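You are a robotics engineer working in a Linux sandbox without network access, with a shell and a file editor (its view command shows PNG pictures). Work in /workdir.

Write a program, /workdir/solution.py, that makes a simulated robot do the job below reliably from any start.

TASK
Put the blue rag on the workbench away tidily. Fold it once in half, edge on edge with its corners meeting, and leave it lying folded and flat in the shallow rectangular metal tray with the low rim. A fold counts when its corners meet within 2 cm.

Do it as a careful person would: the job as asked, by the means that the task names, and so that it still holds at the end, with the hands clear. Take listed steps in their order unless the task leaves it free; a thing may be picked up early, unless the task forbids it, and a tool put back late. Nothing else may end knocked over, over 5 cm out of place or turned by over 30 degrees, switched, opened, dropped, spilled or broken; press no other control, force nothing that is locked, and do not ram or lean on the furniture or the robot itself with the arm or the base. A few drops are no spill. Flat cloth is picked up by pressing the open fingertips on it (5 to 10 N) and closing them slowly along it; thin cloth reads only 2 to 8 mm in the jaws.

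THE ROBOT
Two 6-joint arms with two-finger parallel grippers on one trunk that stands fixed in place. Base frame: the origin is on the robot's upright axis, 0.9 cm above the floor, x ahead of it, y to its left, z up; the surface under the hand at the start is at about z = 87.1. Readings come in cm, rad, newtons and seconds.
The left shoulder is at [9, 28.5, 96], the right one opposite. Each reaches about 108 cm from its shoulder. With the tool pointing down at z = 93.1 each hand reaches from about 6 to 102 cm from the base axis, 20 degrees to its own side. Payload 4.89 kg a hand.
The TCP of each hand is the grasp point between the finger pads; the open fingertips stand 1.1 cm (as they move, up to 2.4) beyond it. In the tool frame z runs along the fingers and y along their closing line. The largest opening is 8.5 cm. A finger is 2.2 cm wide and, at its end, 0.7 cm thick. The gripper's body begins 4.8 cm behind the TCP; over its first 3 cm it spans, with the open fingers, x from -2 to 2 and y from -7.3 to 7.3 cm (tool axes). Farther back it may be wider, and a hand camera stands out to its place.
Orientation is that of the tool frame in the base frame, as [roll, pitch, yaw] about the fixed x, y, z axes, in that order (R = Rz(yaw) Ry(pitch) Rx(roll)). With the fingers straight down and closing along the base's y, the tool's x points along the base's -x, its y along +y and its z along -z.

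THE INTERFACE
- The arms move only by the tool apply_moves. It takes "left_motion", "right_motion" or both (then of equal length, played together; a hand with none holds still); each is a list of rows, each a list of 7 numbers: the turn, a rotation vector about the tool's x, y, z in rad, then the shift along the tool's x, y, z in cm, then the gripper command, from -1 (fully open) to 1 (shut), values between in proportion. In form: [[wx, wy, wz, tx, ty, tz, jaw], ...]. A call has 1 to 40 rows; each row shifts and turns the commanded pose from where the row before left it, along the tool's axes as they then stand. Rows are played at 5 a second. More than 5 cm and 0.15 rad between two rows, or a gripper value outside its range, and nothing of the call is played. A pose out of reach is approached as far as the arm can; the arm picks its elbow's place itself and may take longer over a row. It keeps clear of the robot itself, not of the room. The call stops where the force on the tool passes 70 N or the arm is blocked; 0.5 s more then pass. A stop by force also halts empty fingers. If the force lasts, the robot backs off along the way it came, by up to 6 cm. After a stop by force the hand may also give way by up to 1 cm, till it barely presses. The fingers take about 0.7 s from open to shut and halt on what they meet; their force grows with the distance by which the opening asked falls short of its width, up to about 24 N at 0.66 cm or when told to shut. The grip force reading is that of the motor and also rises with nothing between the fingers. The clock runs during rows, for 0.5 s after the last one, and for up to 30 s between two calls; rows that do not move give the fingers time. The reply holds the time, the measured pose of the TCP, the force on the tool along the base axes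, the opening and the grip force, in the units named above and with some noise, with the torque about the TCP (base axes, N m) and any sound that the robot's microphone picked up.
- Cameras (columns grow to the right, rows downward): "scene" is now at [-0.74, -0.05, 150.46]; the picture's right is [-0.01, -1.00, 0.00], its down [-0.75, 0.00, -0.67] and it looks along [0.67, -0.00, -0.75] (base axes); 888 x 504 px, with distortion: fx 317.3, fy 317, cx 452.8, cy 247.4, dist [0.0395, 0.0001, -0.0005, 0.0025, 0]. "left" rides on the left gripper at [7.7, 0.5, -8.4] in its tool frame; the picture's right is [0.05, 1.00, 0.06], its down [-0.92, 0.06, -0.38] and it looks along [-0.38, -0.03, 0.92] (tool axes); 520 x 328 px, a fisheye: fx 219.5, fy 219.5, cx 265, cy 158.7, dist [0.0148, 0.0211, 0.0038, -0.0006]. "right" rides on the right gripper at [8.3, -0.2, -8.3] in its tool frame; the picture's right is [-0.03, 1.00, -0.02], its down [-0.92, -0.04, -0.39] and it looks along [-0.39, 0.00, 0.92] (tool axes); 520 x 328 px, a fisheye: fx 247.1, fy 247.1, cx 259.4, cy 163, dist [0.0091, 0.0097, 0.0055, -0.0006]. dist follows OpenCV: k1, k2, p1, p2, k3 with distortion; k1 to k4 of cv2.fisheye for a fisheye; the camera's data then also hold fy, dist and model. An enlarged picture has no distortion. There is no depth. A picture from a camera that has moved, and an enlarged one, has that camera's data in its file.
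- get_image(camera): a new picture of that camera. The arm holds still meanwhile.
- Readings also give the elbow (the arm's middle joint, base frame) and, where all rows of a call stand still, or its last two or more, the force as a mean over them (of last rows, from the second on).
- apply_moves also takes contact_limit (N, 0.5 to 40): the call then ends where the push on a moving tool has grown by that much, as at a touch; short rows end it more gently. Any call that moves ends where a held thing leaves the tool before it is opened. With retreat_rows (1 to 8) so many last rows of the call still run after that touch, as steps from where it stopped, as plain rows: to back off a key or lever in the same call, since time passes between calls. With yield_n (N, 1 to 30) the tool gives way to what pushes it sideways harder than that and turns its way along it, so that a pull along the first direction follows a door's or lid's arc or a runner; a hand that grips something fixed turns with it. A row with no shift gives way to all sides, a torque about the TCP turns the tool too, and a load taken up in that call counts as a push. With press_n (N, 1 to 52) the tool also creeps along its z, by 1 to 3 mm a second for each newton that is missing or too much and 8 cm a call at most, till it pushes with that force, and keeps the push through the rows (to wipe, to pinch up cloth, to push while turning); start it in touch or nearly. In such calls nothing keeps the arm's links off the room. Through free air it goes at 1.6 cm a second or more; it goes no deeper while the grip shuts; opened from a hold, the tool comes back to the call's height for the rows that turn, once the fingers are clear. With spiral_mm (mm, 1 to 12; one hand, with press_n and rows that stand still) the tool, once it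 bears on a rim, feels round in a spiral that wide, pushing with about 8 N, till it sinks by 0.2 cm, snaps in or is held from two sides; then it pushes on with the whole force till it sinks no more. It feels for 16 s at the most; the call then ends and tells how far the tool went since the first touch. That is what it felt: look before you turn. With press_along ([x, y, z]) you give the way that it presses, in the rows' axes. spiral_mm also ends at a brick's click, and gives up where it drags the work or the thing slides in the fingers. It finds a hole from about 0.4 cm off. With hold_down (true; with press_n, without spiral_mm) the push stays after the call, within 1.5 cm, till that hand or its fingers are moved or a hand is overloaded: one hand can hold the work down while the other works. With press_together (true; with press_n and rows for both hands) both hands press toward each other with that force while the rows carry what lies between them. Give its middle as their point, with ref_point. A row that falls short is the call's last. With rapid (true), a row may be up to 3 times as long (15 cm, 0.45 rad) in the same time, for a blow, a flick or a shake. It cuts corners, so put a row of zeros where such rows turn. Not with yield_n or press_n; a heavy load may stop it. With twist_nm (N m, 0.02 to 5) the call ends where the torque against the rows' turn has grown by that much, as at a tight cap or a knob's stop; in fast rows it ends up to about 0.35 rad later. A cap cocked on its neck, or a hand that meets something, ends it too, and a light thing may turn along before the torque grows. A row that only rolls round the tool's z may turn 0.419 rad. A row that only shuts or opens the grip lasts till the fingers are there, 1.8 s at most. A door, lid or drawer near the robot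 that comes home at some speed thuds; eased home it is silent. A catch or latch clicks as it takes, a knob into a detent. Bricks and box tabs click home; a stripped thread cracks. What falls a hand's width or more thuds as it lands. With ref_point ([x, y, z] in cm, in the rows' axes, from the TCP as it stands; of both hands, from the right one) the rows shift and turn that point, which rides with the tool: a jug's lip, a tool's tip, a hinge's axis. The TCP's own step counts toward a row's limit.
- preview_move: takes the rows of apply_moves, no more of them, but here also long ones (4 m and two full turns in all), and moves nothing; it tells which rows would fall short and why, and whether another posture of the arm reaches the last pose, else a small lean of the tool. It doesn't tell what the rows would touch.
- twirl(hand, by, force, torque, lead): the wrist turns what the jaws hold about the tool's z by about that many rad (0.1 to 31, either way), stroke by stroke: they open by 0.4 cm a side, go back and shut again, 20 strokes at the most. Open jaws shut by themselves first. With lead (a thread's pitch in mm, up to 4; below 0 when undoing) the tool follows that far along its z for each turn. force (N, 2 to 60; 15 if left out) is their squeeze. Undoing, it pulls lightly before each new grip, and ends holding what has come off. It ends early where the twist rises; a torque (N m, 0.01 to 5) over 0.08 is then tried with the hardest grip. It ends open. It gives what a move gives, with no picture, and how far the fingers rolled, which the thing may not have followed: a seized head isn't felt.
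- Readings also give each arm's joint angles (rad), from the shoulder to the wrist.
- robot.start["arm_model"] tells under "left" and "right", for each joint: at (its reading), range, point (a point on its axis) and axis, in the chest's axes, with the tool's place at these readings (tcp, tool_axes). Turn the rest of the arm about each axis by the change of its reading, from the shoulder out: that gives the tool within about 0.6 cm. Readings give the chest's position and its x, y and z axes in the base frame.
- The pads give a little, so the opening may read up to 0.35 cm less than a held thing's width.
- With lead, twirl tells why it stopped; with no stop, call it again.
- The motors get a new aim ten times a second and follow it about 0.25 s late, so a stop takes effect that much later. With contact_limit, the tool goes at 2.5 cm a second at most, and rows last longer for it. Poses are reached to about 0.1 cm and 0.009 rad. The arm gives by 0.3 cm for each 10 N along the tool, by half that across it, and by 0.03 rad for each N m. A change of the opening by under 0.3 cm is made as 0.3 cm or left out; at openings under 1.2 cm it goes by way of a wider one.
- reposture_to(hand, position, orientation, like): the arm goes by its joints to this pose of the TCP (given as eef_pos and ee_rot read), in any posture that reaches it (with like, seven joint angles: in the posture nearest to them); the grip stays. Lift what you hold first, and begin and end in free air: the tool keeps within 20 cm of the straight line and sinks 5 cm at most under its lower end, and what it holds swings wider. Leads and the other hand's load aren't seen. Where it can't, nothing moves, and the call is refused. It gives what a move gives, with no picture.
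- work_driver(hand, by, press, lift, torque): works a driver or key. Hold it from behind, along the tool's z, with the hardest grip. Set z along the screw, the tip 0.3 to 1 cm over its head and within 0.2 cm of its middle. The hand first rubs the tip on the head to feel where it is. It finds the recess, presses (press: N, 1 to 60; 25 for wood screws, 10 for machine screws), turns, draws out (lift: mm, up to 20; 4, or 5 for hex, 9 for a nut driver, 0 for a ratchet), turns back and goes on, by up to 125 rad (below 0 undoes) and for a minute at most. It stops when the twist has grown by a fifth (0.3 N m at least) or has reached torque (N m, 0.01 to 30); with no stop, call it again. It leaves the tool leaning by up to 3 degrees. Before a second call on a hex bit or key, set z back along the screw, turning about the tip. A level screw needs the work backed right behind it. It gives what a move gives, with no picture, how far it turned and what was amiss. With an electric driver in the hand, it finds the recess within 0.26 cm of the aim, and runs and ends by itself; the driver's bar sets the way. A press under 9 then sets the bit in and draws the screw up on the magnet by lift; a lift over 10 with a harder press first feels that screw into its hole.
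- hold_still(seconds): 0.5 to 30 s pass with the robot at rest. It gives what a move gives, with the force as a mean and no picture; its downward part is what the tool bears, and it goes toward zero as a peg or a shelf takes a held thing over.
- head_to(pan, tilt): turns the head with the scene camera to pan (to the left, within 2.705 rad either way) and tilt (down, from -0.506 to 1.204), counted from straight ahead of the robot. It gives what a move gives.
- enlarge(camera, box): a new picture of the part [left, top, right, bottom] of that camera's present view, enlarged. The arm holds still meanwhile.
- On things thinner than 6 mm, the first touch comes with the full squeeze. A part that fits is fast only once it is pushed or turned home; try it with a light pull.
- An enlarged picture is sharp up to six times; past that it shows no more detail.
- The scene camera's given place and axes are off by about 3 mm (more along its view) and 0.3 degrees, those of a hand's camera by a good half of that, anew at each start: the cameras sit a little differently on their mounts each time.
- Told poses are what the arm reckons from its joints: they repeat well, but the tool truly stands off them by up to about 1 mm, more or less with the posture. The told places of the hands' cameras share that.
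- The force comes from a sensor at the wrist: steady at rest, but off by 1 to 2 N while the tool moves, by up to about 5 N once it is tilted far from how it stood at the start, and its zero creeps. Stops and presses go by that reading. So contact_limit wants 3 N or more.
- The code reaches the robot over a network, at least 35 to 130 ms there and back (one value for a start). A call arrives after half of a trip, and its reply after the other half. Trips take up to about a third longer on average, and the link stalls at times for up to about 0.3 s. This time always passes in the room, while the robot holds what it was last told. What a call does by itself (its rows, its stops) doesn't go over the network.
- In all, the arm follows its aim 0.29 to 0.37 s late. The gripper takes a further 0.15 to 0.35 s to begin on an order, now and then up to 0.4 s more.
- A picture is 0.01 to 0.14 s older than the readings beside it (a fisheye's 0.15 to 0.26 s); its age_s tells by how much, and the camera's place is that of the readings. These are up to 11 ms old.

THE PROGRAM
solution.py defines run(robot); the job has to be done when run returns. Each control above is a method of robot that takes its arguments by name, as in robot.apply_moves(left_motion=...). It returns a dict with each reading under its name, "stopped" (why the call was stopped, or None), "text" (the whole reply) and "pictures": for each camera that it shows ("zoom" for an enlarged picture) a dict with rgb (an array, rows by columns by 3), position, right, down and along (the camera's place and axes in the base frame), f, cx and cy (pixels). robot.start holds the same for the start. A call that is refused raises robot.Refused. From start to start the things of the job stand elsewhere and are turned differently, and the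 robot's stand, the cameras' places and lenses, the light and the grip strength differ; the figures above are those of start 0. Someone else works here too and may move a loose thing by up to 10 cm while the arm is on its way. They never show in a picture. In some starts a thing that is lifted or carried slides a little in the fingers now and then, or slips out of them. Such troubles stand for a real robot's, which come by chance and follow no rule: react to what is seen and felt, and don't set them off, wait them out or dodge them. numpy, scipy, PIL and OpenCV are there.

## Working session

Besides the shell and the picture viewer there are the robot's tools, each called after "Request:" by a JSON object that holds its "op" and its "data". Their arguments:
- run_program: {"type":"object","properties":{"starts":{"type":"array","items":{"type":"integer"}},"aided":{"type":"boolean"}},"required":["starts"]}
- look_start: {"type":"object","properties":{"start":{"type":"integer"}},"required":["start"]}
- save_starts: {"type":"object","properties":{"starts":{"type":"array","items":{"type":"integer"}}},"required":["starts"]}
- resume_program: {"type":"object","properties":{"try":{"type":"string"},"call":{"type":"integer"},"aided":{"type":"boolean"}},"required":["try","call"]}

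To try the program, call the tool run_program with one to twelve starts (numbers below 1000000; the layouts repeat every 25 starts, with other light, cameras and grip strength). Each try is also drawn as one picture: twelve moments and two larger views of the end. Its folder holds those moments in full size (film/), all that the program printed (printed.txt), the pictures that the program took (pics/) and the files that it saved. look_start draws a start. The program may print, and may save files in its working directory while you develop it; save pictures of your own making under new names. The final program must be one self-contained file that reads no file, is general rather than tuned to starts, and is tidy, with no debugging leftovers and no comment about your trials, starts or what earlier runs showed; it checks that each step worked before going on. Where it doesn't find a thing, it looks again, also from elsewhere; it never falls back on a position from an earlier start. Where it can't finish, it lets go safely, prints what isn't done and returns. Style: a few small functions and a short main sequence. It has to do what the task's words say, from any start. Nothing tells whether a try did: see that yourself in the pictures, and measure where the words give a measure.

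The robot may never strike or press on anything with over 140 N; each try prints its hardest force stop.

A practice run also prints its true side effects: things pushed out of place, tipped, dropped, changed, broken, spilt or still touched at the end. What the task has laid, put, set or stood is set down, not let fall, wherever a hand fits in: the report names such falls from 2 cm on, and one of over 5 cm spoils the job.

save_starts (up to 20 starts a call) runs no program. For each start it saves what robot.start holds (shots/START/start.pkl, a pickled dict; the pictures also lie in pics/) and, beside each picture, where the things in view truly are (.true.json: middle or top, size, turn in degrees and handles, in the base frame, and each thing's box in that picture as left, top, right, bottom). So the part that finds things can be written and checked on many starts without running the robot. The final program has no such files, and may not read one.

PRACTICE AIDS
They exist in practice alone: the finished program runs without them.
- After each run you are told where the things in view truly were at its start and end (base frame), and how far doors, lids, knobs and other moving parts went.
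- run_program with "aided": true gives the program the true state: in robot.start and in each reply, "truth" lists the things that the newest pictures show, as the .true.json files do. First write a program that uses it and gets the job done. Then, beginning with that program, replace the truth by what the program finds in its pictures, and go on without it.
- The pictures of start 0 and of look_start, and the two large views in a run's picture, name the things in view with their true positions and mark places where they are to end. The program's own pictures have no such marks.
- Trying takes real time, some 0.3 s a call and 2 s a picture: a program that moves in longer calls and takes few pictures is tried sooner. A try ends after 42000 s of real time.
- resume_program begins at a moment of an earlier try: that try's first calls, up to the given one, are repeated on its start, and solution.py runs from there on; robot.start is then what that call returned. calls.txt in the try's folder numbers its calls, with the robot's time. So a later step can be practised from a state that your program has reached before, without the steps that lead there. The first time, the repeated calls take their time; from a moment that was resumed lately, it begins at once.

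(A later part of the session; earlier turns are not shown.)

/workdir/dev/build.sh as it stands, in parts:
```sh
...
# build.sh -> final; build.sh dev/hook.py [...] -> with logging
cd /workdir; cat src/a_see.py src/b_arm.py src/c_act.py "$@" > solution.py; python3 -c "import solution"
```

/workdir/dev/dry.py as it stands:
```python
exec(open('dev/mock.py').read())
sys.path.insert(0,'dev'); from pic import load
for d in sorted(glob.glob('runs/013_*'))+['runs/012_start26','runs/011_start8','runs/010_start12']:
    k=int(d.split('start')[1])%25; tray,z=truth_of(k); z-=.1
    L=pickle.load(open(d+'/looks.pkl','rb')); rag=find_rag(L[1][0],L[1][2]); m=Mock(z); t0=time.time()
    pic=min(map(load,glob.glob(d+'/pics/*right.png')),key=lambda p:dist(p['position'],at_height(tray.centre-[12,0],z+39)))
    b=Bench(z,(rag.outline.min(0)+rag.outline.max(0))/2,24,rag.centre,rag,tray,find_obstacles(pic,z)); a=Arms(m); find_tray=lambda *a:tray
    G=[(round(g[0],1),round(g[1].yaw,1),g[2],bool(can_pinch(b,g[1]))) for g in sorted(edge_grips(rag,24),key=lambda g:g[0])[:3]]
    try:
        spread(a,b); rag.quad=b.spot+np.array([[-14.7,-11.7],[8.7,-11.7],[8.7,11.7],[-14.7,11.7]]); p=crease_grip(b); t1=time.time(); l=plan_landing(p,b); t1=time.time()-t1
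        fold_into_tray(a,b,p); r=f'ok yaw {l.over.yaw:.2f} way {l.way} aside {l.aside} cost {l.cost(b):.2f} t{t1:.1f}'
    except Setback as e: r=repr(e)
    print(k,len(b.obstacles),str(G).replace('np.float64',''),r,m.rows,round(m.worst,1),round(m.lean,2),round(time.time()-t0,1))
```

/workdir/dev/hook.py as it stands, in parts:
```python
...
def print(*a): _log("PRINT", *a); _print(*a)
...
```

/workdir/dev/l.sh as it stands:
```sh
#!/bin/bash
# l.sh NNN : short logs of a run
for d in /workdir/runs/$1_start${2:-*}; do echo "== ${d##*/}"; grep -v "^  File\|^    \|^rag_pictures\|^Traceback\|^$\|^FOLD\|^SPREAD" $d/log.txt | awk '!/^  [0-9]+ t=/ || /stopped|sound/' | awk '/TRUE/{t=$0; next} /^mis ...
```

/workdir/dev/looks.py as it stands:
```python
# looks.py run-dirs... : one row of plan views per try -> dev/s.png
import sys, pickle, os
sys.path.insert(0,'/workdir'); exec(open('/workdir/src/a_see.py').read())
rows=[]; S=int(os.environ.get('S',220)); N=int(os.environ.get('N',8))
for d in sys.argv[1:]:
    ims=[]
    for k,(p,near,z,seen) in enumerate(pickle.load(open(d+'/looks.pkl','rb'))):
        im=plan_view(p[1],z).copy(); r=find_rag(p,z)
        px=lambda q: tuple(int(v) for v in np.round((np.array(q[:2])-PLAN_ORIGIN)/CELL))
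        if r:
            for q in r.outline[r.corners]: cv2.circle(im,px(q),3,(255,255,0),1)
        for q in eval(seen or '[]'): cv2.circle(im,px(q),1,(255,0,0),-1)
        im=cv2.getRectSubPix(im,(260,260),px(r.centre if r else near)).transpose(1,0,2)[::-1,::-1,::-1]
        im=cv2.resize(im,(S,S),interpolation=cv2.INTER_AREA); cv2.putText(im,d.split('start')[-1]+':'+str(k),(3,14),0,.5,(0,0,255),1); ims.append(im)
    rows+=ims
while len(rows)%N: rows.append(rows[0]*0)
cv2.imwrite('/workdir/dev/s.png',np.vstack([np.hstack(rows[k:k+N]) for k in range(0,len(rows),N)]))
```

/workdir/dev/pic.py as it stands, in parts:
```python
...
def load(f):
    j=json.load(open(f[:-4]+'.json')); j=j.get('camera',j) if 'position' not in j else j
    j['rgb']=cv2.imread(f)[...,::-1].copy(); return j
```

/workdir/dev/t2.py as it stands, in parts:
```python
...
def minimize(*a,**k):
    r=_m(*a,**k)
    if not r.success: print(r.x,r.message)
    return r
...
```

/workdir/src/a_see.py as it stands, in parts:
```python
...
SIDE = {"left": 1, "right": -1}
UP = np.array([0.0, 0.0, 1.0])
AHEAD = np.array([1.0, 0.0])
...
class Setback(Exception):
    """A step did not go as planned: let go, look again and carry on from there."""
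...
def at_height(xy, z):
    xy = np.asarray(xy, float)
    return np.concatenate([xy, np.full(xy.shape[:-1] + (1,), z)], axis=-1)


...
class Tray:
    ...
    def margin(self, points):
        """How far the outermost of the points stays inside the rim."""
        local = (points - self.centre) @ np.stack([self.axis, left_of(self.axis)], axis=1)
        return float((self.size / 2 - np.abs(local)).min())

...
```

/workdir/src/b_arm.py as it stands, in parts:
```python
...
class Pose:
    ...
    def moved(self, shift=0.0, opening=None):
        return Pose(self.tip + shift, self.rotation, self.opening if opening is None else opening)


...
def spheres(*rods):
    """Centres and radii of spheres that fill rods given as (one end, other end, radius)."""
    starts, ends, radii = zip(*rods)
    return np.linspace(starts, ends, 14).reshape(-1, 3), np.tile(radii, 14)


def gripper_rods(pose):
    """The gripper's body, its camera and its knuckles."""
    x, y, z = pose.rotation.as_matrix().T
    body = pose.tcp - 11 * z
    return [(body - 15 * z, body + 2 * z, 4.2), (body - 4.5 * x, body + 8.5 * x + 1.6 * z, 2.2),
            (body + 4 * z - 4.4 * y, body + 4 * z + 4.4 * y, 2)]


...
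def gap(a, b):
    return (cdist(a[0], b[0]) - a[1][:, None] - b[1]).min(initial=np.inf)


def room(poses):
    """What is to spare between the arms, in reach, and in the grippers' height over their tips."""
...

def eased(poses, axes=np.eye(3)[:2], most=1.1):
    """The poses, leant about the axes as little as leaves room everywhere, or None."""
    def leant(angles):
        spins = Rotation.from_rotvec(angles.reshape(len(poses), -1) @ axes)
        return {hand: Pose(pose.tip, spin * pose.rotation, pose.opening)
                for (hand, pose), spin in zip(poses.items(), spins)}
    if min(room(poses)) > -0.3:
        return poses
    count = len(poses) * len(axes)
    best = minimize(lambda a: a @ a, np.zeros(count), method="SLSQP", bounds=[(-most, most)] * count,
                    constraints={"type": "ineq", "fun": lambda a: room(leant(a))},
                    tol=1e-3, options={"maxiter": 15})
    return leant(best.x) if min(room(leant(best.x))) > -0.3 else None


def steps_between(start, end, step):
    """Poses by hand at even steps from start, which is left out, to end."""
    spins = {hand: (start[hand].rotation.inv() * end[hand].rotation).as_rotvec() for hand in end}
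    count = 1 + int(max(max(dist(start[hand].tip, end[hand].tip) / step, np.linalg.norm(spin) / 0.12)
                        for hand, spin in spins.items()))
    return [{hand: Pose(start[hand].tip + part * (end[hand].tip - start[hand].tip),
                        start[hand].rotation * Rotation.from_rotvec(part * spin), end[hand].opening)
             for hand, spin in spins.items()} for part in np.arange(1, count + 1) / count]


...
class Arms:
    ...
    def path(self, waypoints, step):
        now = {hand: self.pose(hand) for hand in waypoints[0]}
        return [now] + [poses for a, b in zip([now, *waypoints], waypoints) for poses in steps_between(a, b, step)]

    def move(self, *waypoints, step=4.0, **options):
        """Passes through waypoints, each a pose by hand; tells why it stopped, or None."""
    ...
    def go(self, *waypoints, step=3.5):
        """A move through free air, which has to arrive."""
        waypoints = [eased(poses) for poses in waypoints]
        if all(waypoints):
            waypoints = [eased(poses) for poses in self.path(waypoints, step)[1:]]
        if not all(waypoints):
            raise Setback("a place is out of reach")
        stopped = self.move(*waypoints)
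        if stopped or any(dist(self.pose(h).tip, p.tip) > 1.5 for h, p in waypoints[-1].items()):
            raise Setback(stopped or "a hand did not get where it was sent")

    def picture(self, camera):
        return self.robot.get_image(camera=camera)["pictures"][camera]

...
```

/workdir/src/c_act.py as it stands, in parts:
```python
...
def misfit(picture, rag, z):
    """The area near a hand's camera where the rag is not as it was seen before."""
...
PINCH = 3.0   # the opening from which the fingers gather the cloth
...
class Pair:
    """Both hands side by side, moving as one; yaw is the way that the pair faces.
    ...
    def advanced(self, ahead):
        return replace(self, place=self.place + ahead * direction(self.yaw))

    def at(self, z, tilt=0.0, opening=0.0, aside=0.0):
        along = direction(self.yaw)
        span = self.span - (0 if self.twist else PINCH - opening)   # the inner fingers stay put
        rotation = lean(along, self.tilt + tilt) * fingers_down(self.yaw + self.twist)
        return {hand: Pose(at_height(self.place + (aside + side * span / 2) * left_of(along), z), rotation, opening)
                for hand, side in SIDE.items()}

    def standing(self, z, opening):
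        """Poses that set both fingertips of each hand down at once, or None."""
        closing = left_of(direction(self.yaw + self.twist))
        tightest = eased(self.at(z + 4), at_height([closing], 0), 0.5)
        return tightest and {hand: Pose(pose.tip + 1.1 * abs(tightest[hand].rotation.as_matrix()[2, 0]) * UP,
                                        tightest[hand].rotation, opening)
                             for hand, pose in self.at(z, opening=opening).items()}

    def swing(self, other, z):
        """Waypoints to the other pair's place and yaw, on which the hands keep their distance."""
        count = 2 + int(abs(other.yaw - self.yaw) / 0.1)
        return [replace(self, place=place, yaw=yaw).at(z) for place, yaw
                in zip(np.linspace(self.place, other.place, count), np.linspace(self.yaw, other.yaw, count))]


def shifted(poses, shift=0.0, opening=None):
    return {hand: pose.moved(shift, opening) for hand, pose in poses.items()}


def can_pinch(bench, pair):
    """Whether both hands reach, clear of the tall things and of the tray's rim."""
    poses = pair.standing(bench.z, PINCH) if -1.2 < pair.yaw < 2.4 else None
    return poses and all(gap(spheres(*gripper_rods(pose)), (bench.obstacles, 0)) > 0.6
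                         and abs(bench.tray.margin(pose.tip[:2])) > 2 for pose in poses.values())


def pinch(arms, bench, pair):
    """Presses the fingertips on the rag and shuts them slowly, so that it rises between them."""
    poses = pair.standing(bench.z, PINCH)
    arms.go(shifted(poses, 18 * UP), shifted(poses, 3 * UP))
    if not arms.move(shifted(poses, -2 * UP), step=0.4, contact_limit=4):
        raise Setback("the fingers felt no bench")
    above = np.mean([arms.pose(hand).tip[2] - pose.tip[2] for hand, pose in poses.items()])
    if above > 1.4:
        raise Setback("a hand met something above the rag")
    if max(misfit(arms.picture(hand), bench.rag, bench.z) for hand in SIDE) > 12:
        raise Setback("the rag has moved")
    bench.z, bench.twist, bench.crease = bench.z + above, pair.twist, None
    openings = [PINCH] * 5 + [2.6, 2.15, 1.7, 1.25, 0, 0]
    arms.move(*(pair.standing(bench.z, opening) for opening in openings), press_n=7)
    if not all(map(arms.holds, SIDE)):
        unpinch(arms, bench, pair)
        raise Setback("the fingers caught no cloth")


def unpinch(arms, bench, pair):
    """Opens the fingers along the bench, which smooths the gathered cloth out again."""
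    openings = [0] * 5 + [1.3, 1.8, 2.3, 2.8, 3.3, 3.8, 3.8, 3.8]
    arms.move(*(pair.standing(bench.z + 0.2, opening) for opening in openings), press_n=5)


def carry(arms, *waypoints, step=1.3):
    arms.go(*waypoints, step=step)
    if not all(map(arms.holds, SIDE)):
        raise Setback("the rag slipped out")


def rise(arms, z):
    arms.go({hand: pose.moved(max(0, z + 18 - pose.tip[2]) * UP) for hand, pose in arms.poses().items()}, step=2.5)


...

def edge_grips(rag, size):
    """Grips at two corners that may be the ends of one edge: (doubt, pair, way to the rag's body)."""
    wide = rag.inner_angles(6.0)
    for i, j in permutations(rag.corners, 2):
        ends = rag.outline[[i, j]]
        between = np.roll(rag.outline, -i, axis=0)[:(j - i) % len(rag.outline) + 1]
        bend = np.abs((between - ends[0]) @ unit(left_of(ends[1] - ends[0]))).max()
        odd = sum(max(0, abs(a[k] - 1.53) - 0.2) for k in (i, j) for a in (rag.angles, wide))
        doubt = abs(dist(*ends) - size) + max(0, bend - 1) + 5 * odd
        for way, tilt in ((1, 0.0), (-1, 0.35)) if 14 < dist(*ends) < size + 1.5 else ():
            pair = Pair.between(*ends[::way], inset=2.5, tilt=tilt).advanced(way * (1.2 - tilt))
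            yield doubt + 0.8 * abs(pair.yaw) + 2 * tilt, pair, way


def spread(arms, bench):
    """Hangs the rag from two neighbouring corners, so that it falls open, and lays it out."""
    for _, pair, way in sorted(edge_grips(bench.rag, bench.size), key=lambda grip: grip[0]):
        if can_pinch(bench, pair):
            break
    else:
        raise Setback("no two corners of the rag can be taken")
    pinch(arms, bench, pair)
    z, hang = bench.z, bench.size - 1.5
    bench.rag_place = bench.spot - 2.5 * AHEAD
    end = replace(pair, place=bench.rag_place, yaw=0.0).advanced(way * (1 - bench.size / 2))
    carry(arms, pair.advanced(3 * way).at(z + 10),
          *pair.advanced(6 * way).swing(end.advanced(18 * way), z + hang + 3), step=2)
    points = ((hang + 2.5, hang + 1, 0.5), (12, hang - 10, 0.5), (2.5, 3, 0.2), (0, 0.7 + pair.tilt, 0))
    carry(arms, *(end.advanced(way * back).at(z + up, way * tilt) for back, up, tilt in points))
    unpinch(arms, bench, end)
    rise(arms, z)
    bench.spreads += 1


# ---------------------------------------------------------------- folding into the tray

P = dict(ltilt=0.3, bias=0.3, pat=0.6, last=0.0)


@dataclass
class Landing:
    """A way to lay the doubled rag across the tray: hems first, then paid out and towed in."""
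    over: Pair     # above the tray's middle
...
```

Request:
{"op": "run_program", "data": {"starts": [37,50,55,56,59,61], "aided": true}}

```text
start 37: the program ran to its end; ended at 257 s after 159 calls; force stops 0; side effects: rag is still touched; rag has a corner folded over; picture: runs/014_start37/film.png
truly, at the start (base frame, cm): blue rag middle [78.7, 1.1, 87.6], its own corners [[66.2, -11.0, 87.5], [90.1, -11.3, 87.5], [90.2, 12.8, 87.5], [71.7, 6.4, 88.1]], 98% lying open; hatch lid pan top [68.2, -28.3, 87.5], turned -23.0 degrees; hatch lid pan middle [68.2, -28.3, 88.2], turned -23.0 degrees; rough welded bracket middle [77.3, 45.8, 88.0], turned 22.0 degrees
truly, at the end (base frame, cm): blue rag middle [82.5, -0.4, 88.1], its own corners [[74.3, -1.4, 87.5], [88.3, 9.2, 87.6], [72.8, 1.5, 87.5], [86.7, -5.7, 88.0]], 37% lying open; parts scale tare button middle [101.1, 1.7, 89.3], slid to -0.0 (shut 0.0, open 0.2); right workbench drawer middle [83.4, 0.5, 73.5], slid to 0.0 (shut 0.0, open 38.5); parts bin middle [107.7, -13.1, 93.6], turned -94.0 degrees; parts scale middle [110.2, 6.5, 88.3], turned -95.0 degrees; hatch lid pan middle [68.2, -28.3, 88.2], turned -23.0 degrees; hand brush middle [102.8, -27.8, 91.3], turned 0.0 degrees; sanding disc middle [100.7, 44.6, 99.9], turned to 0.0 degrees (shut 0.0, open 360.0)
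truly, parts that move: sanding disc turns from 0 (shut) to 360 (open) degrees: 0 at the start, 0 to 0 on the way, 0 at the end; parts scale tare button slides from 0 (shut) to 2 (open) mm: -0 at the start, -0 to -0 on the way, -0 at the end; sander switch turns from 0 (shut) to 36 (open) degrees: -0 at the start, -0 to -0 on the way, -0 at the end; right workbench drawer slides from 0 (shut) to 385 (open) mm: 0 at the start, 0 to 0 on the way, 0 at the end
Setback: a place is out of reach
EXC TypeError("'NoneType' object is not iterable")

start 50: the program ran to its end; ended at 120 s after 61 calls; force stops 0; side effects: none; picture: runs/014_start50/film.png
truly, at the start (base frame, cm): blue rag middle [72.2, 10.3, 87.1], its own corners [[61.4, -3.4, 87.1], [85.2, -0.8, 87.2], [82.7, 23.3, 87.1], [58.9, 20.6, 87.2]], 100% lying open; hatch lid pan top [75.8, -22.5, 87.2], turned -3.0 degrees; rough welded bracket middle [59.8, 48.4, 87.7], turned 4.0 degrees; hatch lid pan middle [75.8, -22.5, 87.9], turned -3.0 degrees; sander switch middle [77.8, 54.8, 91.3], turned to -0.0 degrees (shut 0.0, open 36.0); rough welded bracket middle [66.5, 67.4, 87.7], turned 44.0 degrees; sanding disc middle [88.3, 56.2, 99.6], turned to 0.0 degrees (shut 0.0, open 360.0); parts scale tare button middle [89.2, 21.2, 89.0], slid to -0.0 (shut 0.0, open 0.2); right workbench drawer middle [76.9, 10.2, 73.2], slid to 0.0 (shut 0.0, open 38.5)
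truly, at the end (base frame, cm): blue rag middle [74.9, -23.2, 87.7], its own corners [[87.8, -17.5, 87.7], [86.1, -18.0, 87.8], [63.1, -17.8, 87.7], [63.7, -17.2, 87.5]], 51% lying open; hatch lid pan top [75.8, -22.5, 87.2], turned -3.0 degrees; hatch lid pan middle [75.8, -22.5, 87.9], turned -3.0 degrees; hand brush middle [99.7, -14.1, 90.9], turned 7.0 degrees; parts bin middle [100.4, 1.1, 93.3], turned -90.0 degrees
truly, parts that move: sander switch turns from 0 (shut) to 36 (open) degrees: -0 at the start, -0 to -0 on the way, -0 at the end; sanding disc turns from 0 (shut) to 360 (open) degrees: 0 at the start, 0 to 0 on the way, 0 at the end; parts scale tare button slides from 0 (shut) to 2 (open) mm: -0 at the start, -0 to -0 on the way, -0 at the end; right workbench drawer slides from 0 (shut) to 385 (open) mm: 0 at the start, 0 to 0 on the way, 0 at the end

start 55: the program ran to its end; ended at 118 s after 65 calls; force stops 0; side effects: none; picture: runs/014_start55/film.png
truly, at the start (base frame, cm): blue rag middle [75.7, 1.4, 88.6], its own corners [[65.4, -12.8, 88.5], [77.9, 4.0, 89.5], [87.2, 12.9, 88.5], [63.4, 11.3, 88.6]], 85% lying open; hatch lid pan top [68.8, -31.9, 88.6], turned 80.0 degrees; hatch lid pan middle [68.8, -31.9, 89.2], turned 80.0 degrees; rough welded bracket middle [70.3, 39.2, 89.1], turned 55.0 degrees; sander switch middle [83.6, 44.9, 92.7], turned to -0.0 degrees (shut 0.0, open 36.0); rough welded bracket middle [65.8, 56.3, 89.1], turned 47.0 degrees; sanding disc middle [94.1, 45.9, 100.9], turned to 0.0 degrees (shut 0.0, open 360.0)
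truly, at the end (base frame, cm): blue rag middle [69.2, -31.1, 89.1], its own corners [[61.4, -42.3, 89.7], [61.6, -42.1, 89.4], [65.9, -18.5, 89.2], [65.7, -19.2, 89.2]], 51% lying open; hatch lid pan top [68.8, -31.9, 88.6], turned 80.0 degrees; hatch lid pan middle [68.8, -31.9, 89.2], turned 80.0 degrees
truly, parts that move: sander switch turns from 0 (shut) to 36 (open) degrees: -0 at the start, -0 to -0 on the way, -0 at the end; sanding disc turns from 0 (shut) to 360 (open) degrees: 0 at the start, 0 to 0 on the way, 0 at the end; parts scale tare button slides from 0 (shut) to 2 (open) mm: -0 at the start, -0 to -0 on the way, -0 at the end; right workbench drawer slides from 0 (shut) to 385 (open) mm: 0 at the start, 0 to 0 on the way, 0 at the end

start 56: the program ran to its end; ended at 102 s after 61 calls; force stops 0; side effects: none; picture: runs/014_start56/film.png
truly, at the start (base frame, cm): blue rag middle [79.9, -0.1, 89.0], its own corners [[67.8, -12.8, 89.0], [91.7, -12.3, 89.1], [91.5, 11.8, 89.0], [67.6, 11.4, 89.1]], 100% lying open; hatch lid pan top [76.0, -33.2, 89.1], turned -74.0 degrees; hatch lid pan middle [76.0, -33.2, 89.8], turned -74.0 degrees; rough welded bracket middle [75.8, 39.1, 89.6], turned 35.0 degrees; rough welded bracket middle [74.8, 56.7, 89.6], turned -11.0 degrees
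truly, at the end (base frame, cm): blue rag middle [75.5, -33.2, 89.6], its own corners [[85.0, -43.4, 89.6], [84.3, -42.5, 89.8], [77.0, -20.5, 89.6], [77.8, -20.4, 89.4]], 51% lying open; hatch lid pan top [76.0, -33.2, 89.1], turned -74.0 degrees; hatch lid pan middle [76.0, -33.2, 89.8], turned -74.0 degrees; hand brush middle [104.9, -28.0, 92.8], turned 2.0 degrees
truly, parts that move: parts scale tare button slides from 0 (shut) to 2 (open) mm: -0 at the start, -0 to -0 on the way, -0 at the end; sanding disc turns from 0 (shut) to 360 (open) degrees: 0 at the start, 0 to 0 on the way, 0 at the end; sander switch turns from 0 (shut) to 36 (open) degrees: -0 at the start, -0 to -0 on the way, -0 at the end; right workbench drawer slides from 0 (shut) to 385 (open) mm: 0 at the start, 0 to 0 on the way, 0 at the end

start 59: the program ran to its end; ended at 81 s after 43 calls; force stops 0; side effects: none; picture: runs/014_start59/film.png
truly, at the start (base frame, cm): blue rag middle [78.0, 1.3, 87.8], its own corners [[65.9, -11.3, 87.8], [89.8, -11.0, 87.8], [89.6, 13.2, 87.8], [65.7, 12.8, 87.8]], 100% lying open; hatch lid pan top [73.4, -28.9, 87.9], turned -79.0 degrees; rough welded bracket middle [70.4, 36.5, 88.3], turned 64.0 degrees; hatch lid pan middle [73.4, -28.9, 88.5], turned -79.0 degrees; rough welded bracket middle [79.5, 51.2, 88.3], turned -23.0 degrees; sander switch middle [87.8, 45.0, 92.0], turned to -0.0 degrees (shut 0.0, open 36.0); sanding disc middle [98.4, 45.4, 100.2], turned to 0.0 degrees (shut 0.0, open 360.0)
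truly, at the end (base frame, cm): blue rag middle [73.1, -28.3, 88.3], its own corners [[81.7, -39.5, 88.2], [81.0, -38.9, 88.4], [75.4, -15.4, 88.2], [76.6, -16.0, 88.2]], 52% lying open; hatch lid pan top [73.4, -28.9, 87.9], turned -79.0 degrees; hatch lid pan middle [73.4, -28.9, 88.5], turned -79.0 degrees; hand brush middle [103.0, -24.7, 91.6], turned 2.0 degrees
truly, parts that move: sander switch turns from 0 (shut) to 36 (open) degrees: -0 at the start, -0 to -0 on the way, -0 at the end; sanding disc turns from 0 (shut) to 360 (open) degrees: 0 at the start, 0 to 0 on the way, 0 at the end; parts scale tare button slides from 0 (shut) to 2 (open) mm: -0 at the start, -0 to -0 on the way, -0 at the end; right workbench drawer slides from 0 (shut) to 385 (open) mm: 0 at the start, 0 to 0 on the way, 0 at the end

start 61: the program ran to its end; ended at 72 s after 43 calls; force stops 0; side effects: none; picture: runs/014_start61/film.png
truly, at the start (base frame, cm): blue rag middle [77.1, -0.1, 88.1], its own corners [[64.6, -12.4, 88.1], [88.5, -12.8, 88.1], [89.1, 11.4, 88.1], [65.2, 11.8, 88.1]], 100% lying open; hatch lid pan top [74.4, -27.6, 88.2], turned 6.0 degrees; hatch lid pan middle [74.4, -27.6, 88.8], turned 6.0 degrees; rough welded bracket middle [71.5, 41.5, 88.6], turned -2.0 degrees
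truly, at the end (base frame, cm): blue rag middle [74.5, -28.3, 88.6], its own corners [[86.3, -20.8, 88.5], [85.9, -21.3, 88.7], [61.9, -24.2, 88.6], [62.4, -24.1, 88.5]], 51% lying open; hatch lid pan top [74.4, -27.6, 88.2], turned 6.0 degrees; hatch lid pan middle [74.4, -27.6, 88.8], turned 6.0 degrees; hand brush middle [101.7, -19.8, 91.9], turned 0.0 degrees
truly, parts that move: sanding disc turns from 0 (shut) to 360 (open) degrees: 0 at the start, 0 to 0 on the way, 0 at the end; sander switch turns from 0 (shut) to 36 (open) degrees: -0 at the start, -0 to -0 on the way, -0 at the end; parts scale tare button slides from 0 (shut) to 2 (open) mm: -0 at the start, -0 to -0 on the way, -0 at the end; right workbench drawer slides from 0 (shut) to 385 (open) mm: 0 at the start, 0 to 0 on the way, 0 at the end
```

```bash
cd /workdir && dev/l.sh 014 37 | cut -c1-150; for s in 50 55 56 59 61; do dev/l.sh 014 $s | grep -v "^look\|^PINCH" | cut -c1-150 | grep -v "TRUE.* 0.5[0-9]* MEET"; grep "TRUE.* 0.[45][0-9]* MEET" runs/014_start$s/log.txt | sed 's/TRUE.*\]\] //' | tr '\n' ' '; echo; done; S=200 N=8 python3 dev/looks.py runs/014_start37
```

```text
== 014_start37
VAR 12 None
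look c[78.9  0.6] A523 sides[23.3 23.5 22.6 18. ] box 24.2x24.1 rag4.1 skew3.8 ang[ 83  99 131 126  83] open False folded False margin -36.4 z 88.0 si
PINCH [88.8  0.4] yaw -0.00 span 18.3 tilt 0.35
  37 TRUE [[64.3, -10.4, 87.5], [87.9, -10.8, 87.6], [88.7, 12.4, 87.5], [67.5, 8.5, 87.5]] h1.0 0.98 MEET [23.2 19.2]
look c[76.8  1.3] A539 sides[23.3 22.7 23.2 20.5] box 24.3x24.3 rag2.9 skew2.1 ang[ 81 102 109  82] open False folded False margin -35.6 z 87.5 size 2
PINCH [76.  -9.3] yaw 1.55 span 18.3 tilt 0.0
  55 TRUE [[63.2, 11.3, 87.6], [63.6, -9.7, 87.5], [86.8, -10.9, 87.5], [82.9, 9.7, 87.5]] h1.1 0.95 MEET [21. 21.]
look c[75.7  0.3] A519 sides[22.9 22.8 20.3 20.7] box 24.1x23.7 rag2.8 skew1.9 ang[ 99 124  82  69] open False folded False margin -33.8 z 87.5 size 2
PINCH [75.2 -9.1] yaw 1.53 span 17.9 tilt 0.0
  69 TRUE [[63.0, 11.5, 87.5], [66.3, -9.9, 87.5], [83.7, -11.2, 87.5], [82.9, 9.8, 87.5]] h1.4 0.88 MEET [17.4 20. ]
PRINT Setback: a place is out of reach
LET_GO
  73 TRUE [[73.9, 0.5, 87.5], [76.3, 14.1, 87.5], [72.0, -2.5, 87.5], [83.7, -7.4, 87.5]] h4.3 0.39 MEET [13.8 12.7]
look c[78.9  0.6] A212 sides[14.4 18.5  7.6 18.1] box 25.6x13.1 rag4.5 skew9.4 ang[ 78 138  87  87  99] open False folded False margin -32.3 z 87.4 si
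PINCH [80.2  1.7] yaw 0.40 span 20.1 tilt 0.35
  92 TRUE [[71.8, -2.8, 87.5], [87.3, 14.9, 87.6], [72.6, 1.4, 87.5], [86.3, -9.5, 87.5]] h2.6 0.46 MEET [20. 16.]
look c[81.9 -0. ] A244 sides[17.7 26.3 19.4  4.7] box 26.7x15.9 rag1.9 skew3.6 ang[ 74  59  97  75 140] open False folded False margin -37.4 z 87.5 si
PINCH [80.5  4.8] yaw -0.72 span 18.4 tilt 0.0
  115 TRUE [[63.2, -9.6, 87.6], [63.7, 11.2, 87.5], [61.3, -6.7, 87.5], [79.0, -6.0, 87.5]] h2.5 0.47 MEET [18.1 16.2]
look c[69.8 -2.4] A244 sides[16.5  6.4 23.6 17.9] box 25.7x15.6 rag2.3 skew5.3 ang[126  88  73  96  94] open False folded False margin -25.5 z 87.6 si
PINCH [72.3  1.4] yaw 0.77 span 19.2 tilt 0.35
  138 TRUE [[75.6, 0.5, 87.5], [89.0, 12.7, 87.5], [73.5, 2.7, 87.5], [86.4, -6.4, 87.4]] h1.7 0.43 MEET [18.4 12.8]
look c[82.8  0.1] A225 sides[ 7.  20.4 18.  16.1] box 19.6x18.4 rag1.5 skew5.3 ang[117 116  71  85] open False folded False margin -35.7 z 87.5 size 2
PINCH [87.3  1.2] yaw -0.07 span 16.6 tilt 0.35
  159 TRUE [[74.3, -1.4, 87.5], [88.3, 9.2, 87.5], [72.8, 1.5, 87.5], [86.7, -5.7, 88.0]] h2.5 0.37 MEET [17.3 13.1]
TypeError: 'NoneType' object is not iterable
PRINT EXC TypeError("'NoneType' object is not iterable")
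misfit 0.0 0.0 0.0 0.0 0.0 0.0 0.9 0.0 2.3 0.0 0.0 0.0 0.0 0.0 tray None None 0.41 0.69 0.66 0.68 0.67 0.70 0.67 0.66
== 014_start50
VAR 0 {'far': 1}
  28 TRUE [[58.2, -2.8, 87.1], [81.7, -2.0, 87.3], [82.0, 21.4, 87.1], [58.3, 21.4, 87.2]] h0.6 1.0 MEET [23.5 23.7]
plan_landing yaw 1.54 way -1 aside 4.5 cost 0.91
misfit 0.0 0.0 0.8 0.0 tray 0.67 0.71 0.67 0.58 0.68
  46 h2.3 0.47 MEET [1.7 0.5]   47 h2.0 0.5 MEET [1.8 0.6]   50 h1.0 0.51 MEET [1.8 0.8]   51 h1.2 0.51 MEET [1.8 0.9] 
== 014_start55
VAR 5 {'pat': 0.9}
  32 TRUE [[61.1, -12.2, 88.5], [84.7, -11.8, 88.5], [84.5, 12.2, 88.5], [60.8, 11.4, 88.6]] h0.5 1.0 MEET [23.6 23.7]
plan_landing yaw -0.17 way 1 aside 0.0 cost 0.48
misfit 0.0 0.0 0.0 0.0 tray None None 0.51 0.58 0.59 0.68 0.57
  50 h2.1 0.47 MEET [0.4 0.8]   51 h1.7 0.5 MEET [0.5 0.7]   54 h0.9 0.51 MEET [0.3 0.7]   55 h1.1 0.51 MEET [0.4 0.7] 
== 014_start56
VAR 6 {'far': 1, 'ltilt': 0.6}
  28 TRUE [[66.4, -12.8, 89.0], [90.3, -11.6, 89.1], [89.9, 11.6, 89.0], [66.2, 11.4, 89.1]] h0.6 1.0 MEET [23.2 24.2]
plan_landing yaw 0.28 way -1 aside 0.0 cost 0.59
misfit 0.0 0.0 0.9 0.0 tray 0.67 0.73 0.73 0.53 0.75
  46 h2.1 0.49 MEET [1.2 0.8]   47 h2.0 0.5 MEET [1.2 0.7]   48 h1.3 0.51 MEET [1.2 0.8] 
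== 014_start59
VAR 9 {'ltilt': 0.6}
plan_landing yaw 0.22 way -1 aside 0.0 cost 0.41
misfit 2.0 0.0 tray 0.58 0.67 0.46 0.67
  28 h2.2 0.49 MEET [0.9 1.3]   29 h1.6 0.52 MEET [0.9 1.3]   30 h1.1 0.52 MEET [0.9 1.4]   32 h1.0 0.52 MEET [0.9 1.4]   33 h0.9 0.52 MEET [0.9 1.3] 
== 014_start61
VAR 11 {'pat': 0.9}
plan_landing yaw 1.67 way -1 aside 0.0 cost 0.76
misfit 0.4 0.0 tray 0.63 0.79 0.55 0.75
  28 h2.1 0.48 MEET [0.8 0.7]   29 h2.0 0.5 MEET [0.7 0.6]   32 h1.4 0.52 MEET [0.7 0.5]   33 h1.5 0.51 MEET [0.7 0.5] 
```

View /workdir/dev/s.png

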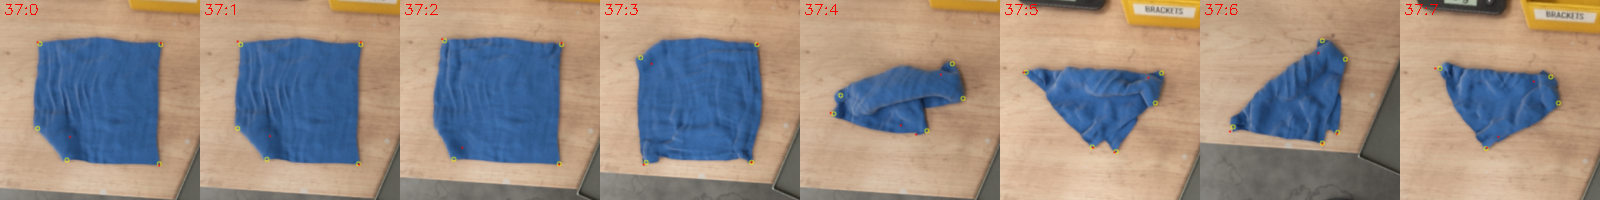

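```bash
cd /workdir
sed -n '/^SPREAD/,$p' runs/014_start37/log.txt | grep "TRUE\|press_n" | head -19 | cut -c1-170; echo; sed -n '/^SPREAD/,$p' runs/013_start30/log.txt | grep "TRUE\|press_n" | head -7 | cut -c1-170; cat > dev/pick.py <<'E'
# pick.py 014_start37:2 013_start30:2 ... -> raw close-ups
import sys,pickle,cv2,numpy as np,os
ims=[];W=int(os.environ.get('W',400));N=int(os.environ.get('N',4))
for a in sys.argv[1:]:
    d,k=a.split(':'); L=pickle.load(open('runs/'+d+'/looks.pkl','rb'))
    for k in (k.split(',') if k else range(1,len(L))):
        p=L[int(k)][0][-1]['rgb']; h,w=p.shape[:2]; p=p[h//8:h*7//8,w//8:w*7//8]
        im=cv2.resize(np.ascontiguousarray(p[::-1,::-1,::-1]),(W,W),interpolation=cv2.INTER_AREA); cv2.putText(im,d.split('start')[-1]+':'+str(k),(3,14),0,.5,(0,0,255),1); ims.append(im)
while len(ims)%N: ims.append(ims[0]*0)
cv2.imwrite('dev/s.png',np.vstack([np.hstack(ims[k:k+N]) for k in range(0,len(ims),N)]))
E
N=3 W=450 python3 dev/pick.py 014_start37:2,3 013_start30:2
```

```text
  30 TRUE [[66.2, -11.0, 87.5], [90.1, -11.3, 87.5], [90.2, 12.8, 87.5], [71.7, 6.4, 88.0]] h1.6 0.98 MEET [24.1 18.3]
  31 TRUE [[66.2, -11.0, 87.5], [90.2, -11.3, 87.5], [90.2, 12.8, 87.5], [71.7, 6.4, 88.0]] h1.6 0.98 MEET [24.1 18.3]
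  33 t=24.9 n=11 {'press_n': 7} l[88.09, 8.13, 90.09] F[0.  1.6 7.6] w0.57 g27.2 r[88.17, -7.39, 90.07] F[ 0.  -2.5  7.8] w0.27 g6.9
  33 TRUE [[67.5, -11.7, 87.5], [90.3, -8.2, 87.5], [90.4, 9.9, 87.5], [71.8, 6.5, 87.5]] h1.2 0.9 MEET [18.1 18.7]
  34 TRUE [[64.4, -9.1, 90.7], [69.7, -8.3, 111.2], [70.7, 9.3, 110.6], [68.3, 7.8, 92.9]] h22.2 0.18 MEET [17.6 17.5]
  35 TRUE [[64.6, -10.4, 87.5], [87.5, -8.1, 87.5], [88.4, 10.0, 87.5], [67.1, 8.8, 87.5]] h1.8 0.9 MEET [18.1 19.4]
  36 t=40.7 n=13 {'press_n': 5} l[86.31, 10.36, 89.97] F[ 0.5 -3.4  3.4] w3.89 g0.4 r[86.3, -8.59, 89.94] F[-1.2  1.7  3.8] w3.89 g0.5
  36 TRUE [[64.4, -10.4, 87.5], [87.6, -11.0, 87.6], [88.4, 12.8, 87.5], [67.5, 8.5, 87.5]] h1.0 0.98 MEET [23.8 19.2]
  37 TRUE [[64.3, -10.4, 87.5], [87.9, -10.8, 87.6], [88.7, 12.4, 87.5], [67.5, 8.5, 87.5]] h1.0 0.98 MEET [23.2 19.2]
  48 TRUE [[64.3, -10.4, 87.5], [87.9, -10.8, 87.5], [88.7, 12.4, 87.5], [67.5, 8.5, 87.5]] h1.0 0.98 MEET [23.2 19.2]
  51 t=61.5 n=11 {'press_n': 7} l[68.26, -8.82, 90.06] F[-1.6 -0.2  7.4] w0.63 g20.3 r[83.71, -9.79, 89.96] F[2.  1.3 7.1] w0.21 g44.4
  51 TRUE [[67.5, -10.3, 87.6], [84.7, -11.0, 87.5], [88.6, 11.8, 87.5], [67.8, 8.0, 87.6]] h1.1 0.9 MEET [17.2 21.1]
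  52 TRUE [[82.0, 9.2, 111.6], [82.0, -7.1, 111.0], [86.3, -11.5, 92.7], [81.4, 10.3, 92.7]] h20.5 0.15 MEET [19.3 18.9]
  53 TRUE [[63.9, 9.3, 87.7], [63.8, -7.5, 87.5], [86.9, -10.8, 87.5], [82.8, 9.7, 87.5]] h1.7 0.88 MEET [16.8 20.9]
  54 t=80.0 n=13 {'press_n': 5} l[65.14, 10.41, 89.86] F[ 0.5 -0.4  0.9] w3.84 g0.1 r[65.19, -8.63, 89.92] F[-0.6 -0.1  0.6] w3.84 g0.0
  54 TRUE [[63.3, 11.2, 87.6], [63.7, -9.5, 87.6], [86.8, -10.9, 87.5], [82.9, 9.7, 87.5]] h1.1 0.94 MEET [20.7 21. ]
  55 TRUE [[63.2, 11.3, 87.6], [63.6, -9.7, 87.5], [86.8, -10.9, 87.5], [82.9, 9.7, 87.5]] h1.1 0.95 MEET [21. 21.]
  66 TRUE [[63.2, 11.3, 87.6], [63.7, -10.1, 87.6], [86.8, -10.9, 87.5], [82.9, 9.7, 87.5]] h1.1 0.95 MEET [21.4 21. ]
  69 t=99.6 n=11 {'press_n': 7} l[67.65, -8.41, 90.04] F[-1.6 -0.1  6.9] w0.27 g7.2 r[82.61, -9.75, 89.98] F[0.8 0.3 6.4] w0.21 g44.7

  16 TRUE [[65.4, -12.8, 88.5], [77.9, 3.9, 89.6], [87.2, 12.9, 88.5], [63.4, 11.3, 88.5]] h1.8 0.85 MEET [13.  24.2]
  19 t=17.6 n=11 {'press_n': 7} l[65.08, 7.12, 90.92] F[0.6 0.5 5.9] w0.24 g7.2 r[66.39, -8.63, 91.0] F[ 0.2 -2.   6.4] w0.27 g10.9
  19 TRUE [[65.1, -10.0, 88.5], [77.7, 3.7, 89.6], [86.5, 13.0, 88.5], [63.7, 8.5, 88.6]] h2.2 0.78 MEET [12.9 18.6]
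  20 TRUE [[79.7, -8.0, 112.1], [82.2, -11.0, 94.9], [80.8, 11.6, 94.4], [79.4, 8.0, 112.0]] h20.8 0.21 MEET [17.6 18. ]
  21 TRUE [[61.9, -8.6, 88.5], [83.6, -12.4, 88.5], [84.3, 11.7, 88.5], [61.2, 9.3, 88.5]] h1.5 0.93 MEET [24.1 17.9]
  22 t=33.5 n=13 {'press_n': 5} l[62.36, 9.67, 90.77] F[-0.1 -0.9  4.3] w3.88 g0.5 r[62.39, -9.78, 90.8] F[-0.8  1.2  4.4] w3.84 g1.0
  22 TRUE [[62.1, -9.9, 88.8], [83.6, -12.4, 88.5], [84.9, 11.7, 88.5], [61.1, 12.3, 88.5]] h1.1 0.99 MEET [21.6 23.8]
```

View /workdir/dev/s.png

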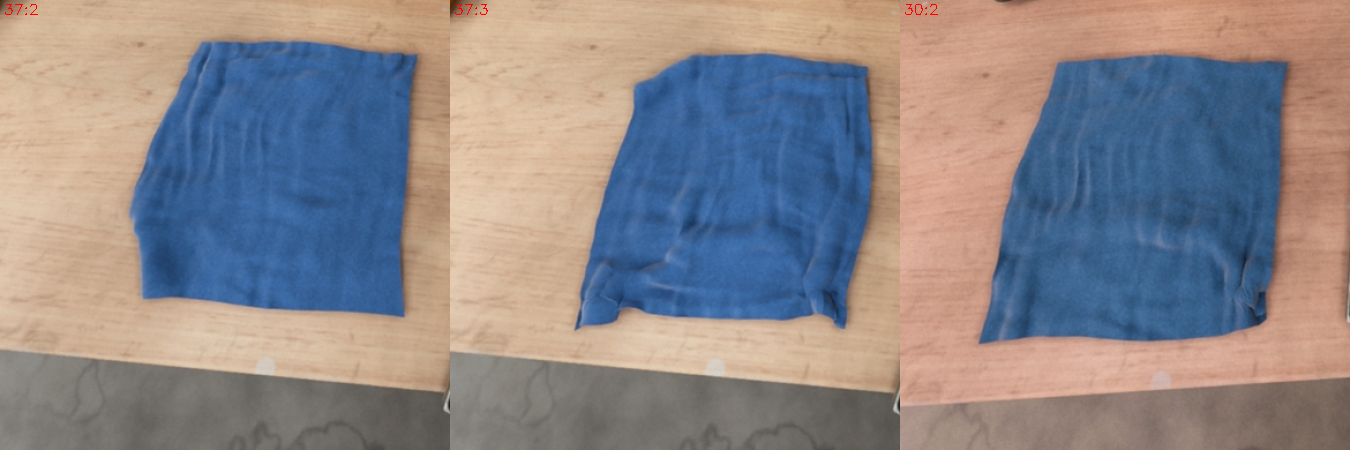

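```bash
cd /workdir && cat > dev/t7.py <<'E'
exec(open('dev/mock.py').read())
bad=0;n=0;t0=time.time()
rng=np.random.default_rng(0)
for span in (13,15,16.5,17.5,17.9,18.3):
  out=[]
  for yaw in (-1.55,-.8,0,.8,1.55):
    f=0
    for k in range(12):
        p=Pair(np.array([rng.uniform(62,82),rng.uniform(-10,15)]),yaw+rng.normal()*.1,span,tilt=rng.choice([0,.35]))
        f+=eased(p.at(88+rng.uniform(0,25))) is None
    out.append((f,sum(Pair(np.array([76.,y]),yaw,span).standing(88,0) is None for y in (-12,0,12,22))))
  print(span,out)
print(time.time()-t0)
p=Pair(np.array([75.2,-9.1]),1.53,17.9)
for q in [p.at(88),p.advanced(3).at(98),p.advanced(6).at(113)]: print(np.array(room(q)), eased(q) is not None)
E
python3 dev/t7.py
```

```text
13 [(0, 0), (0, 1), (0, 3), (0, 0), (0, 1)]
15 [(1, 0), (0, 1), (0, 2), (0, 0), (0, 1)]
16.5 [(0, 1), (0, 0), (0, 2), (0, 0), (0, 1)]
17.5 [(0, 0), (0, 0), (0, 2), (0, 0), (0, 1)]
17.9 [(0, 0), (0, 0), (0, 0), (0, 0), (0, 1)]
18.3 [(0, 0), (0, 0), (0, 0), (0, 0), (0, 1)]
8.298516988754272
[-5.6  9.2  5.2  5.9  5.2] True
[-5.3  7.6  5.2  1.6  5.2] True
[-4.9  2.   5.2 -6.2  5.2] True
```

```bash
cd /workdir && python3 - <<'E'
s=open('src/b_arm.py').read()
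a=s.index('def eased'); b=s.index('def steps_between')
s=s[:a]+'''def eased(poses, axes=np.eye(3)[:2], most=1.1, tries=1):
    """The poses, leant about the axes as little as leaves room everywhere, or None."""
    def leant(angles):
        spins = Rotation.from_rotvec(angles.reshape(len(poses), -1) @ axes)
        return {hand: Pose(pose.tip, spin * pose.rotation, pose.opening)
                for (hand, pose), spin in zip(poses.items(), spins)}
    if min(room(poses)) > -0.3:
        return poses
    count = len(poses) * len(axes)
    for k in range(tries):
        best = minimize(lambda a: a @ a, 0.3 * np.sin(k * np.arange(1, count + 1) ** 2), method="SLSQP",
                        bounds=[(-most, most)] * count, tol=1e-3, options={"maxiter": 15},
                        constraints={"type": "ineq", "fun": lambda a: room(leant(a))})
        if min(room(leant(best.x))) > -0.3:
            return leant(best.x)
    return None


'''+s[b:]
s=s.replace('''        waypoints = [eased(poses) for poses in waypoints]
        if all(waypoints):
            waypoints = [eased(poses) for poses in self.path(waypoints, step)[1:]]
''','''        waypoints = [eased(poses, tries=5) for poses in waypoints]
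        if all(waypoints):
            waypoints = [eased(poses, tries=5) for poses in self.path(waypoints, step)[1:]]
''')
s=s.replace("(body + 4 * z - 4.4 * y, body + 4 * z + 4.4 * y, 2)","(body + 4 * (z - y), body + 4 * (z + y), 2)")
open('src/b_arm.py','w').write(s)

s=open('src/c_act.py').read()
a=s.index('def can_pinch'); b=s.index('def carry(')
s=s[:a]+'''def can_pinch(bench, pair):
    """Whether both hands reach, clear of the tall things and of the tray's rim."""
    poses = pair.standing(bench.z, PINCH) if abs(pair.yaw) < 2.4 and pair.yaw + pair.twist > -2.8 else None
    return poses and all(gap(spheres(*gripper_rods(pose)), (bench.obstacles, 0)) > 0.8
                         and abs(bench.tray.margin(pose.tip[:2])) > 2 for pose in poses.values())


def touch_down(arms, bench, pair, opening):
    """Lowers the hands until they feel the bench, which also tells its height."""
    poses = pair.standing(bench.z, opening)
    if not poses:
        raise Setback("a place is out of reach")
    arms.go(shifted(poses, (0.7 + 0.8 * opening) * UP))
    if not arms.move(shifted(poses, -2 * UP), step=0.4, contact_limit=4):
        raise Setback("the fingers felt no bench")
    above = np.mean([arms.pose(hand).tip[2] - pose.tip[2] for hand, pose in poses.items()])
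    if above > 1.4:
        raise Setback("a hand met something above the rag")
    bench.z += above


def slide_fingers(arms, pair, openings, force):
    """Presses the fingertips on the rag and slides them through these openings."""
    now = arms.poses()
    start = pair.at(0, opening=now["left"].opening)
    steps = [{hand: now[hand].moved(pose.tip - start[hand].tip, opening)
              for hand, pose in pair.at(0, opening=opening).items()} for opening in openings]
    arms.move(*[now] * 5, *steps, steps[-1], press_n=force)


def pinch(arms, bench, pair):
    """Shuts the fingers slowly along the rag, so that it rises between them."""
    arms.go(shifted(pair.standing(bench.z, PINCH), 18 * UP))
    touch_down(arms, bench, pair, PINCH)
    if max(misfit(arms.picture(hand), bench.rag, bench.z) for hand in SIDE) > 12:
        raise Setback("the rag has moved")
    bench.twist, bench.crease = pair.twist, None
    slide_fingers(arms, pair, [2.6, 2.15, 1.7, 1.25, 0], force=7)
    if not all(map(arms.holds, SIDE)):
        unpinch(arms, pair)
        raise Setback("the fingers caught no cloth")


def unpinch(arms, pair):
    """Opens the fingers along the bench, which smooths the gathered cloth out again."""
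    slide_fingers(arms, pair, [1.3, 1.8, 2.3, 2.8, 3.3, 3.9, 3.9], force=5)


'''+s[b:]
s=s.replace("tightest = eased(self.at(z + 4), at_height([closing], 0), 0.5)","tightest = eased(self.at(z + 4), at_height([closing], 0), 0.5, tries=4)")
a=s.index('def spread'); b=s.index('# ---------------------------------------------------------------- folding')
s=s[:a]+'''def spread(arms, bench):
    """Hangs the rag from two neighbouring corners, so that it falls open, and lays it out.

    Held by its far edge it is drawn up over the bench's front edge, which combs out a tucked corner.
    """
    for _, pair, way in sorted(edge_grips(bench), key=lambda grip: grip[0]):
        if can_pinch(bench, pair):
            break
    else:
        raise Setback("no two corners of the rag can be taken")
    pinch(arms, bench, pair)
    z, size = bench.z, bench.size
    bench.rag_place = bench.spot - 2.5 * AHEAD
    end = replace(pair, place=bench.rag_place, yaw=0.0).advanced(way * (1 - size / 2))
    if way > 0:
        points = ((18, size + 1.5, 0), (size + 1, size - 0.5, 0.5), (12, size - 11.5, 0.5), (2.5, 3, 0.2), (0, 0.7, 0))
    else:
        points = ((-size - 11, size + 1.5, 0), (-size - 11, 11, -0.5), (-18, 5, -0.5), (-2.5, 3, -0.2), (0, 1, 0))
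    carry(arms, pair.advanced(3 * way).at(z + 10),
          *pair.advanced(6 * way).swing(end.advanced(points[0][0]), z + points[0][1]), step=2)
    carry(arms, *(end.advanced(ahead).at(z + up, tilt) for ahead, up, tilt in points))
    touch_down(arms, bench, end, 0)
    unpinch(arms, end)
    rise(arms, z)
    bench.spreads += 1


'''+s[b:]
s=s.replace('''def edge_grips(rag, size):
    """Grips at two corners that may be the ends of one edge: (doubt, pair, way to the rag's body)."""
''','''def edge_grips(bench):
    """Grips at two corners that may be the ends of one edge: (doubt, pair, way to the rag's body)."""
    rag, size = bench.rag, bench.size
''')
s=s.replace("inset=2.5, tilt=tilt)","inset=P[\"side\"], tilt=tilt)")
s=s.replace("yield doubt + 0.8 * abs(pair.yaw) + 2 * tilt, pair, way","yield doubt + 0.8 * abs(pair.yaw) + way * (1.2 if bench.spreads or P[\"comb\"] else -0.35), pair, way")
s=s.replace("P = dict(ltilt=0.3, bias=0.3, pat=0.6, last=0.0)","P = dict(ltilt=0.3, bias=0.3, pat=0.8, last=0.0, side=3.0, comb=0)")
open('src/c_act.py','w').write(s)
E
sed -i 's/edge_grips(rag,24)/edge_grips(b)/' dev/dry.py; sed -i 's/^sys.path.insert(0,.dev.); from pic import load$/&\nif len(sys.argv)>1: P.update(eval(sys.argv[1]))/' dev/dry.py; python3 dev/dry.py "dict(comb=1)"; cat > dev/var.py <<'E'

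VAR = {k: dict(comb=1) for k in (2, 5, 7, 10)}
E
dev/build.sh dev/hook.py dev/var.py
```

```text
0 1126 [((-0.5), (0.1), -1, True), ((0.7), (-1.4), -1, True), ((0.9), (1.7), -1, True)] ok yaw 1.52 way -1 aside 6.0 cost 1.03 t1.6 257 -0.0 0.35 3.9
2 1242 [((0.6), (-1.5), -1, True), ((1.5), (0.0), 1, True), ((1.6), (-3.1), -1, False)] ok yaw 1.38 way -1 aside 6.0 cost 0.96 t1.6 272 -0.1 0.44 4.0
3 925 [((-0.6), (0.1), -1, True), ((0.7), (-1.4), -1, True), ((1.0), (1.7), -1, False)] ok yaw 1.62 way -1 aside 4.5 cost 0.88 t1.7 257 -0.3 0.38 4.6
4 2161 [((1.1), (-0.2), -1, True), ((1.6), (-0.0), 1, True), ((1.7), (3.1), -1, False)] ok yaw 1.69 way -1 aside 4.5 cost 1.15 t2.0 258 -0.2 0.47 4.9
5 1674 [((0.9), (1.6), -1, True), ((1.6), (-3.1), -1, False), ((1.6), (0.1), 1, True)] ok yaw -0.17 way 1 aside 0.0 cost 0.48 t1.5 270 -0.3 0.57 3.7
6 1347 [((-0.9), (0.0), -1, True), ((0.4), (-1.6), -1, False), ((0.6), (1.6), -1, True)] ok yaw 0.28 way 1 aside 0.0 cost 0.47 t1.6 249 -0.0 0.52 3.8
7 1236 [((0.9), (-1.4), -1, True), ((2.0), (-3.1), -1, False), ((2.0), (0.1), 1, True)] ok yaw 1.62 way -1 aside 1.5 cost 0.68 t1.8 281 -0.2 0.46 4.5
10 1054 [((0.1), (0.3), -1, True), ((0.7), (-1.3), -1, True), ((2.0), (-3.0), -1, False)] ok yaw 1.69 way -1 aside 3.0 cost 1.14 t1.9 264 -0.3 0.61 4.6
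1 1533 [((-0.7), (-0.1), -1, True), ((0.6), (1.5), -1, True), ((0.7), (-1.6), -1, True)] ok yaw 1.40 way -1 aside 4.5 cost 1.09 t1.8 253 -0.1 0.49 4.3
8 814 [((-0.6), (0.1), -1, True), ((0.8), (-1.4), -1, True), ((1.0), (1.7), -1, False)] ok yaw 1.75 way -1 aside 4.5 cost 0.97 t2.1 260 -0.3 0.48 5.4
12 1197 [((-0.9), (-0.0), -1, True), ((0.4), (-1.6), -1, True), ((2.8), (1.6), 1, True)] ok yaw 1.17 way -1 aside 0.0 cost 0.21 t1.3 256 -0.0 0.35 3.2
```

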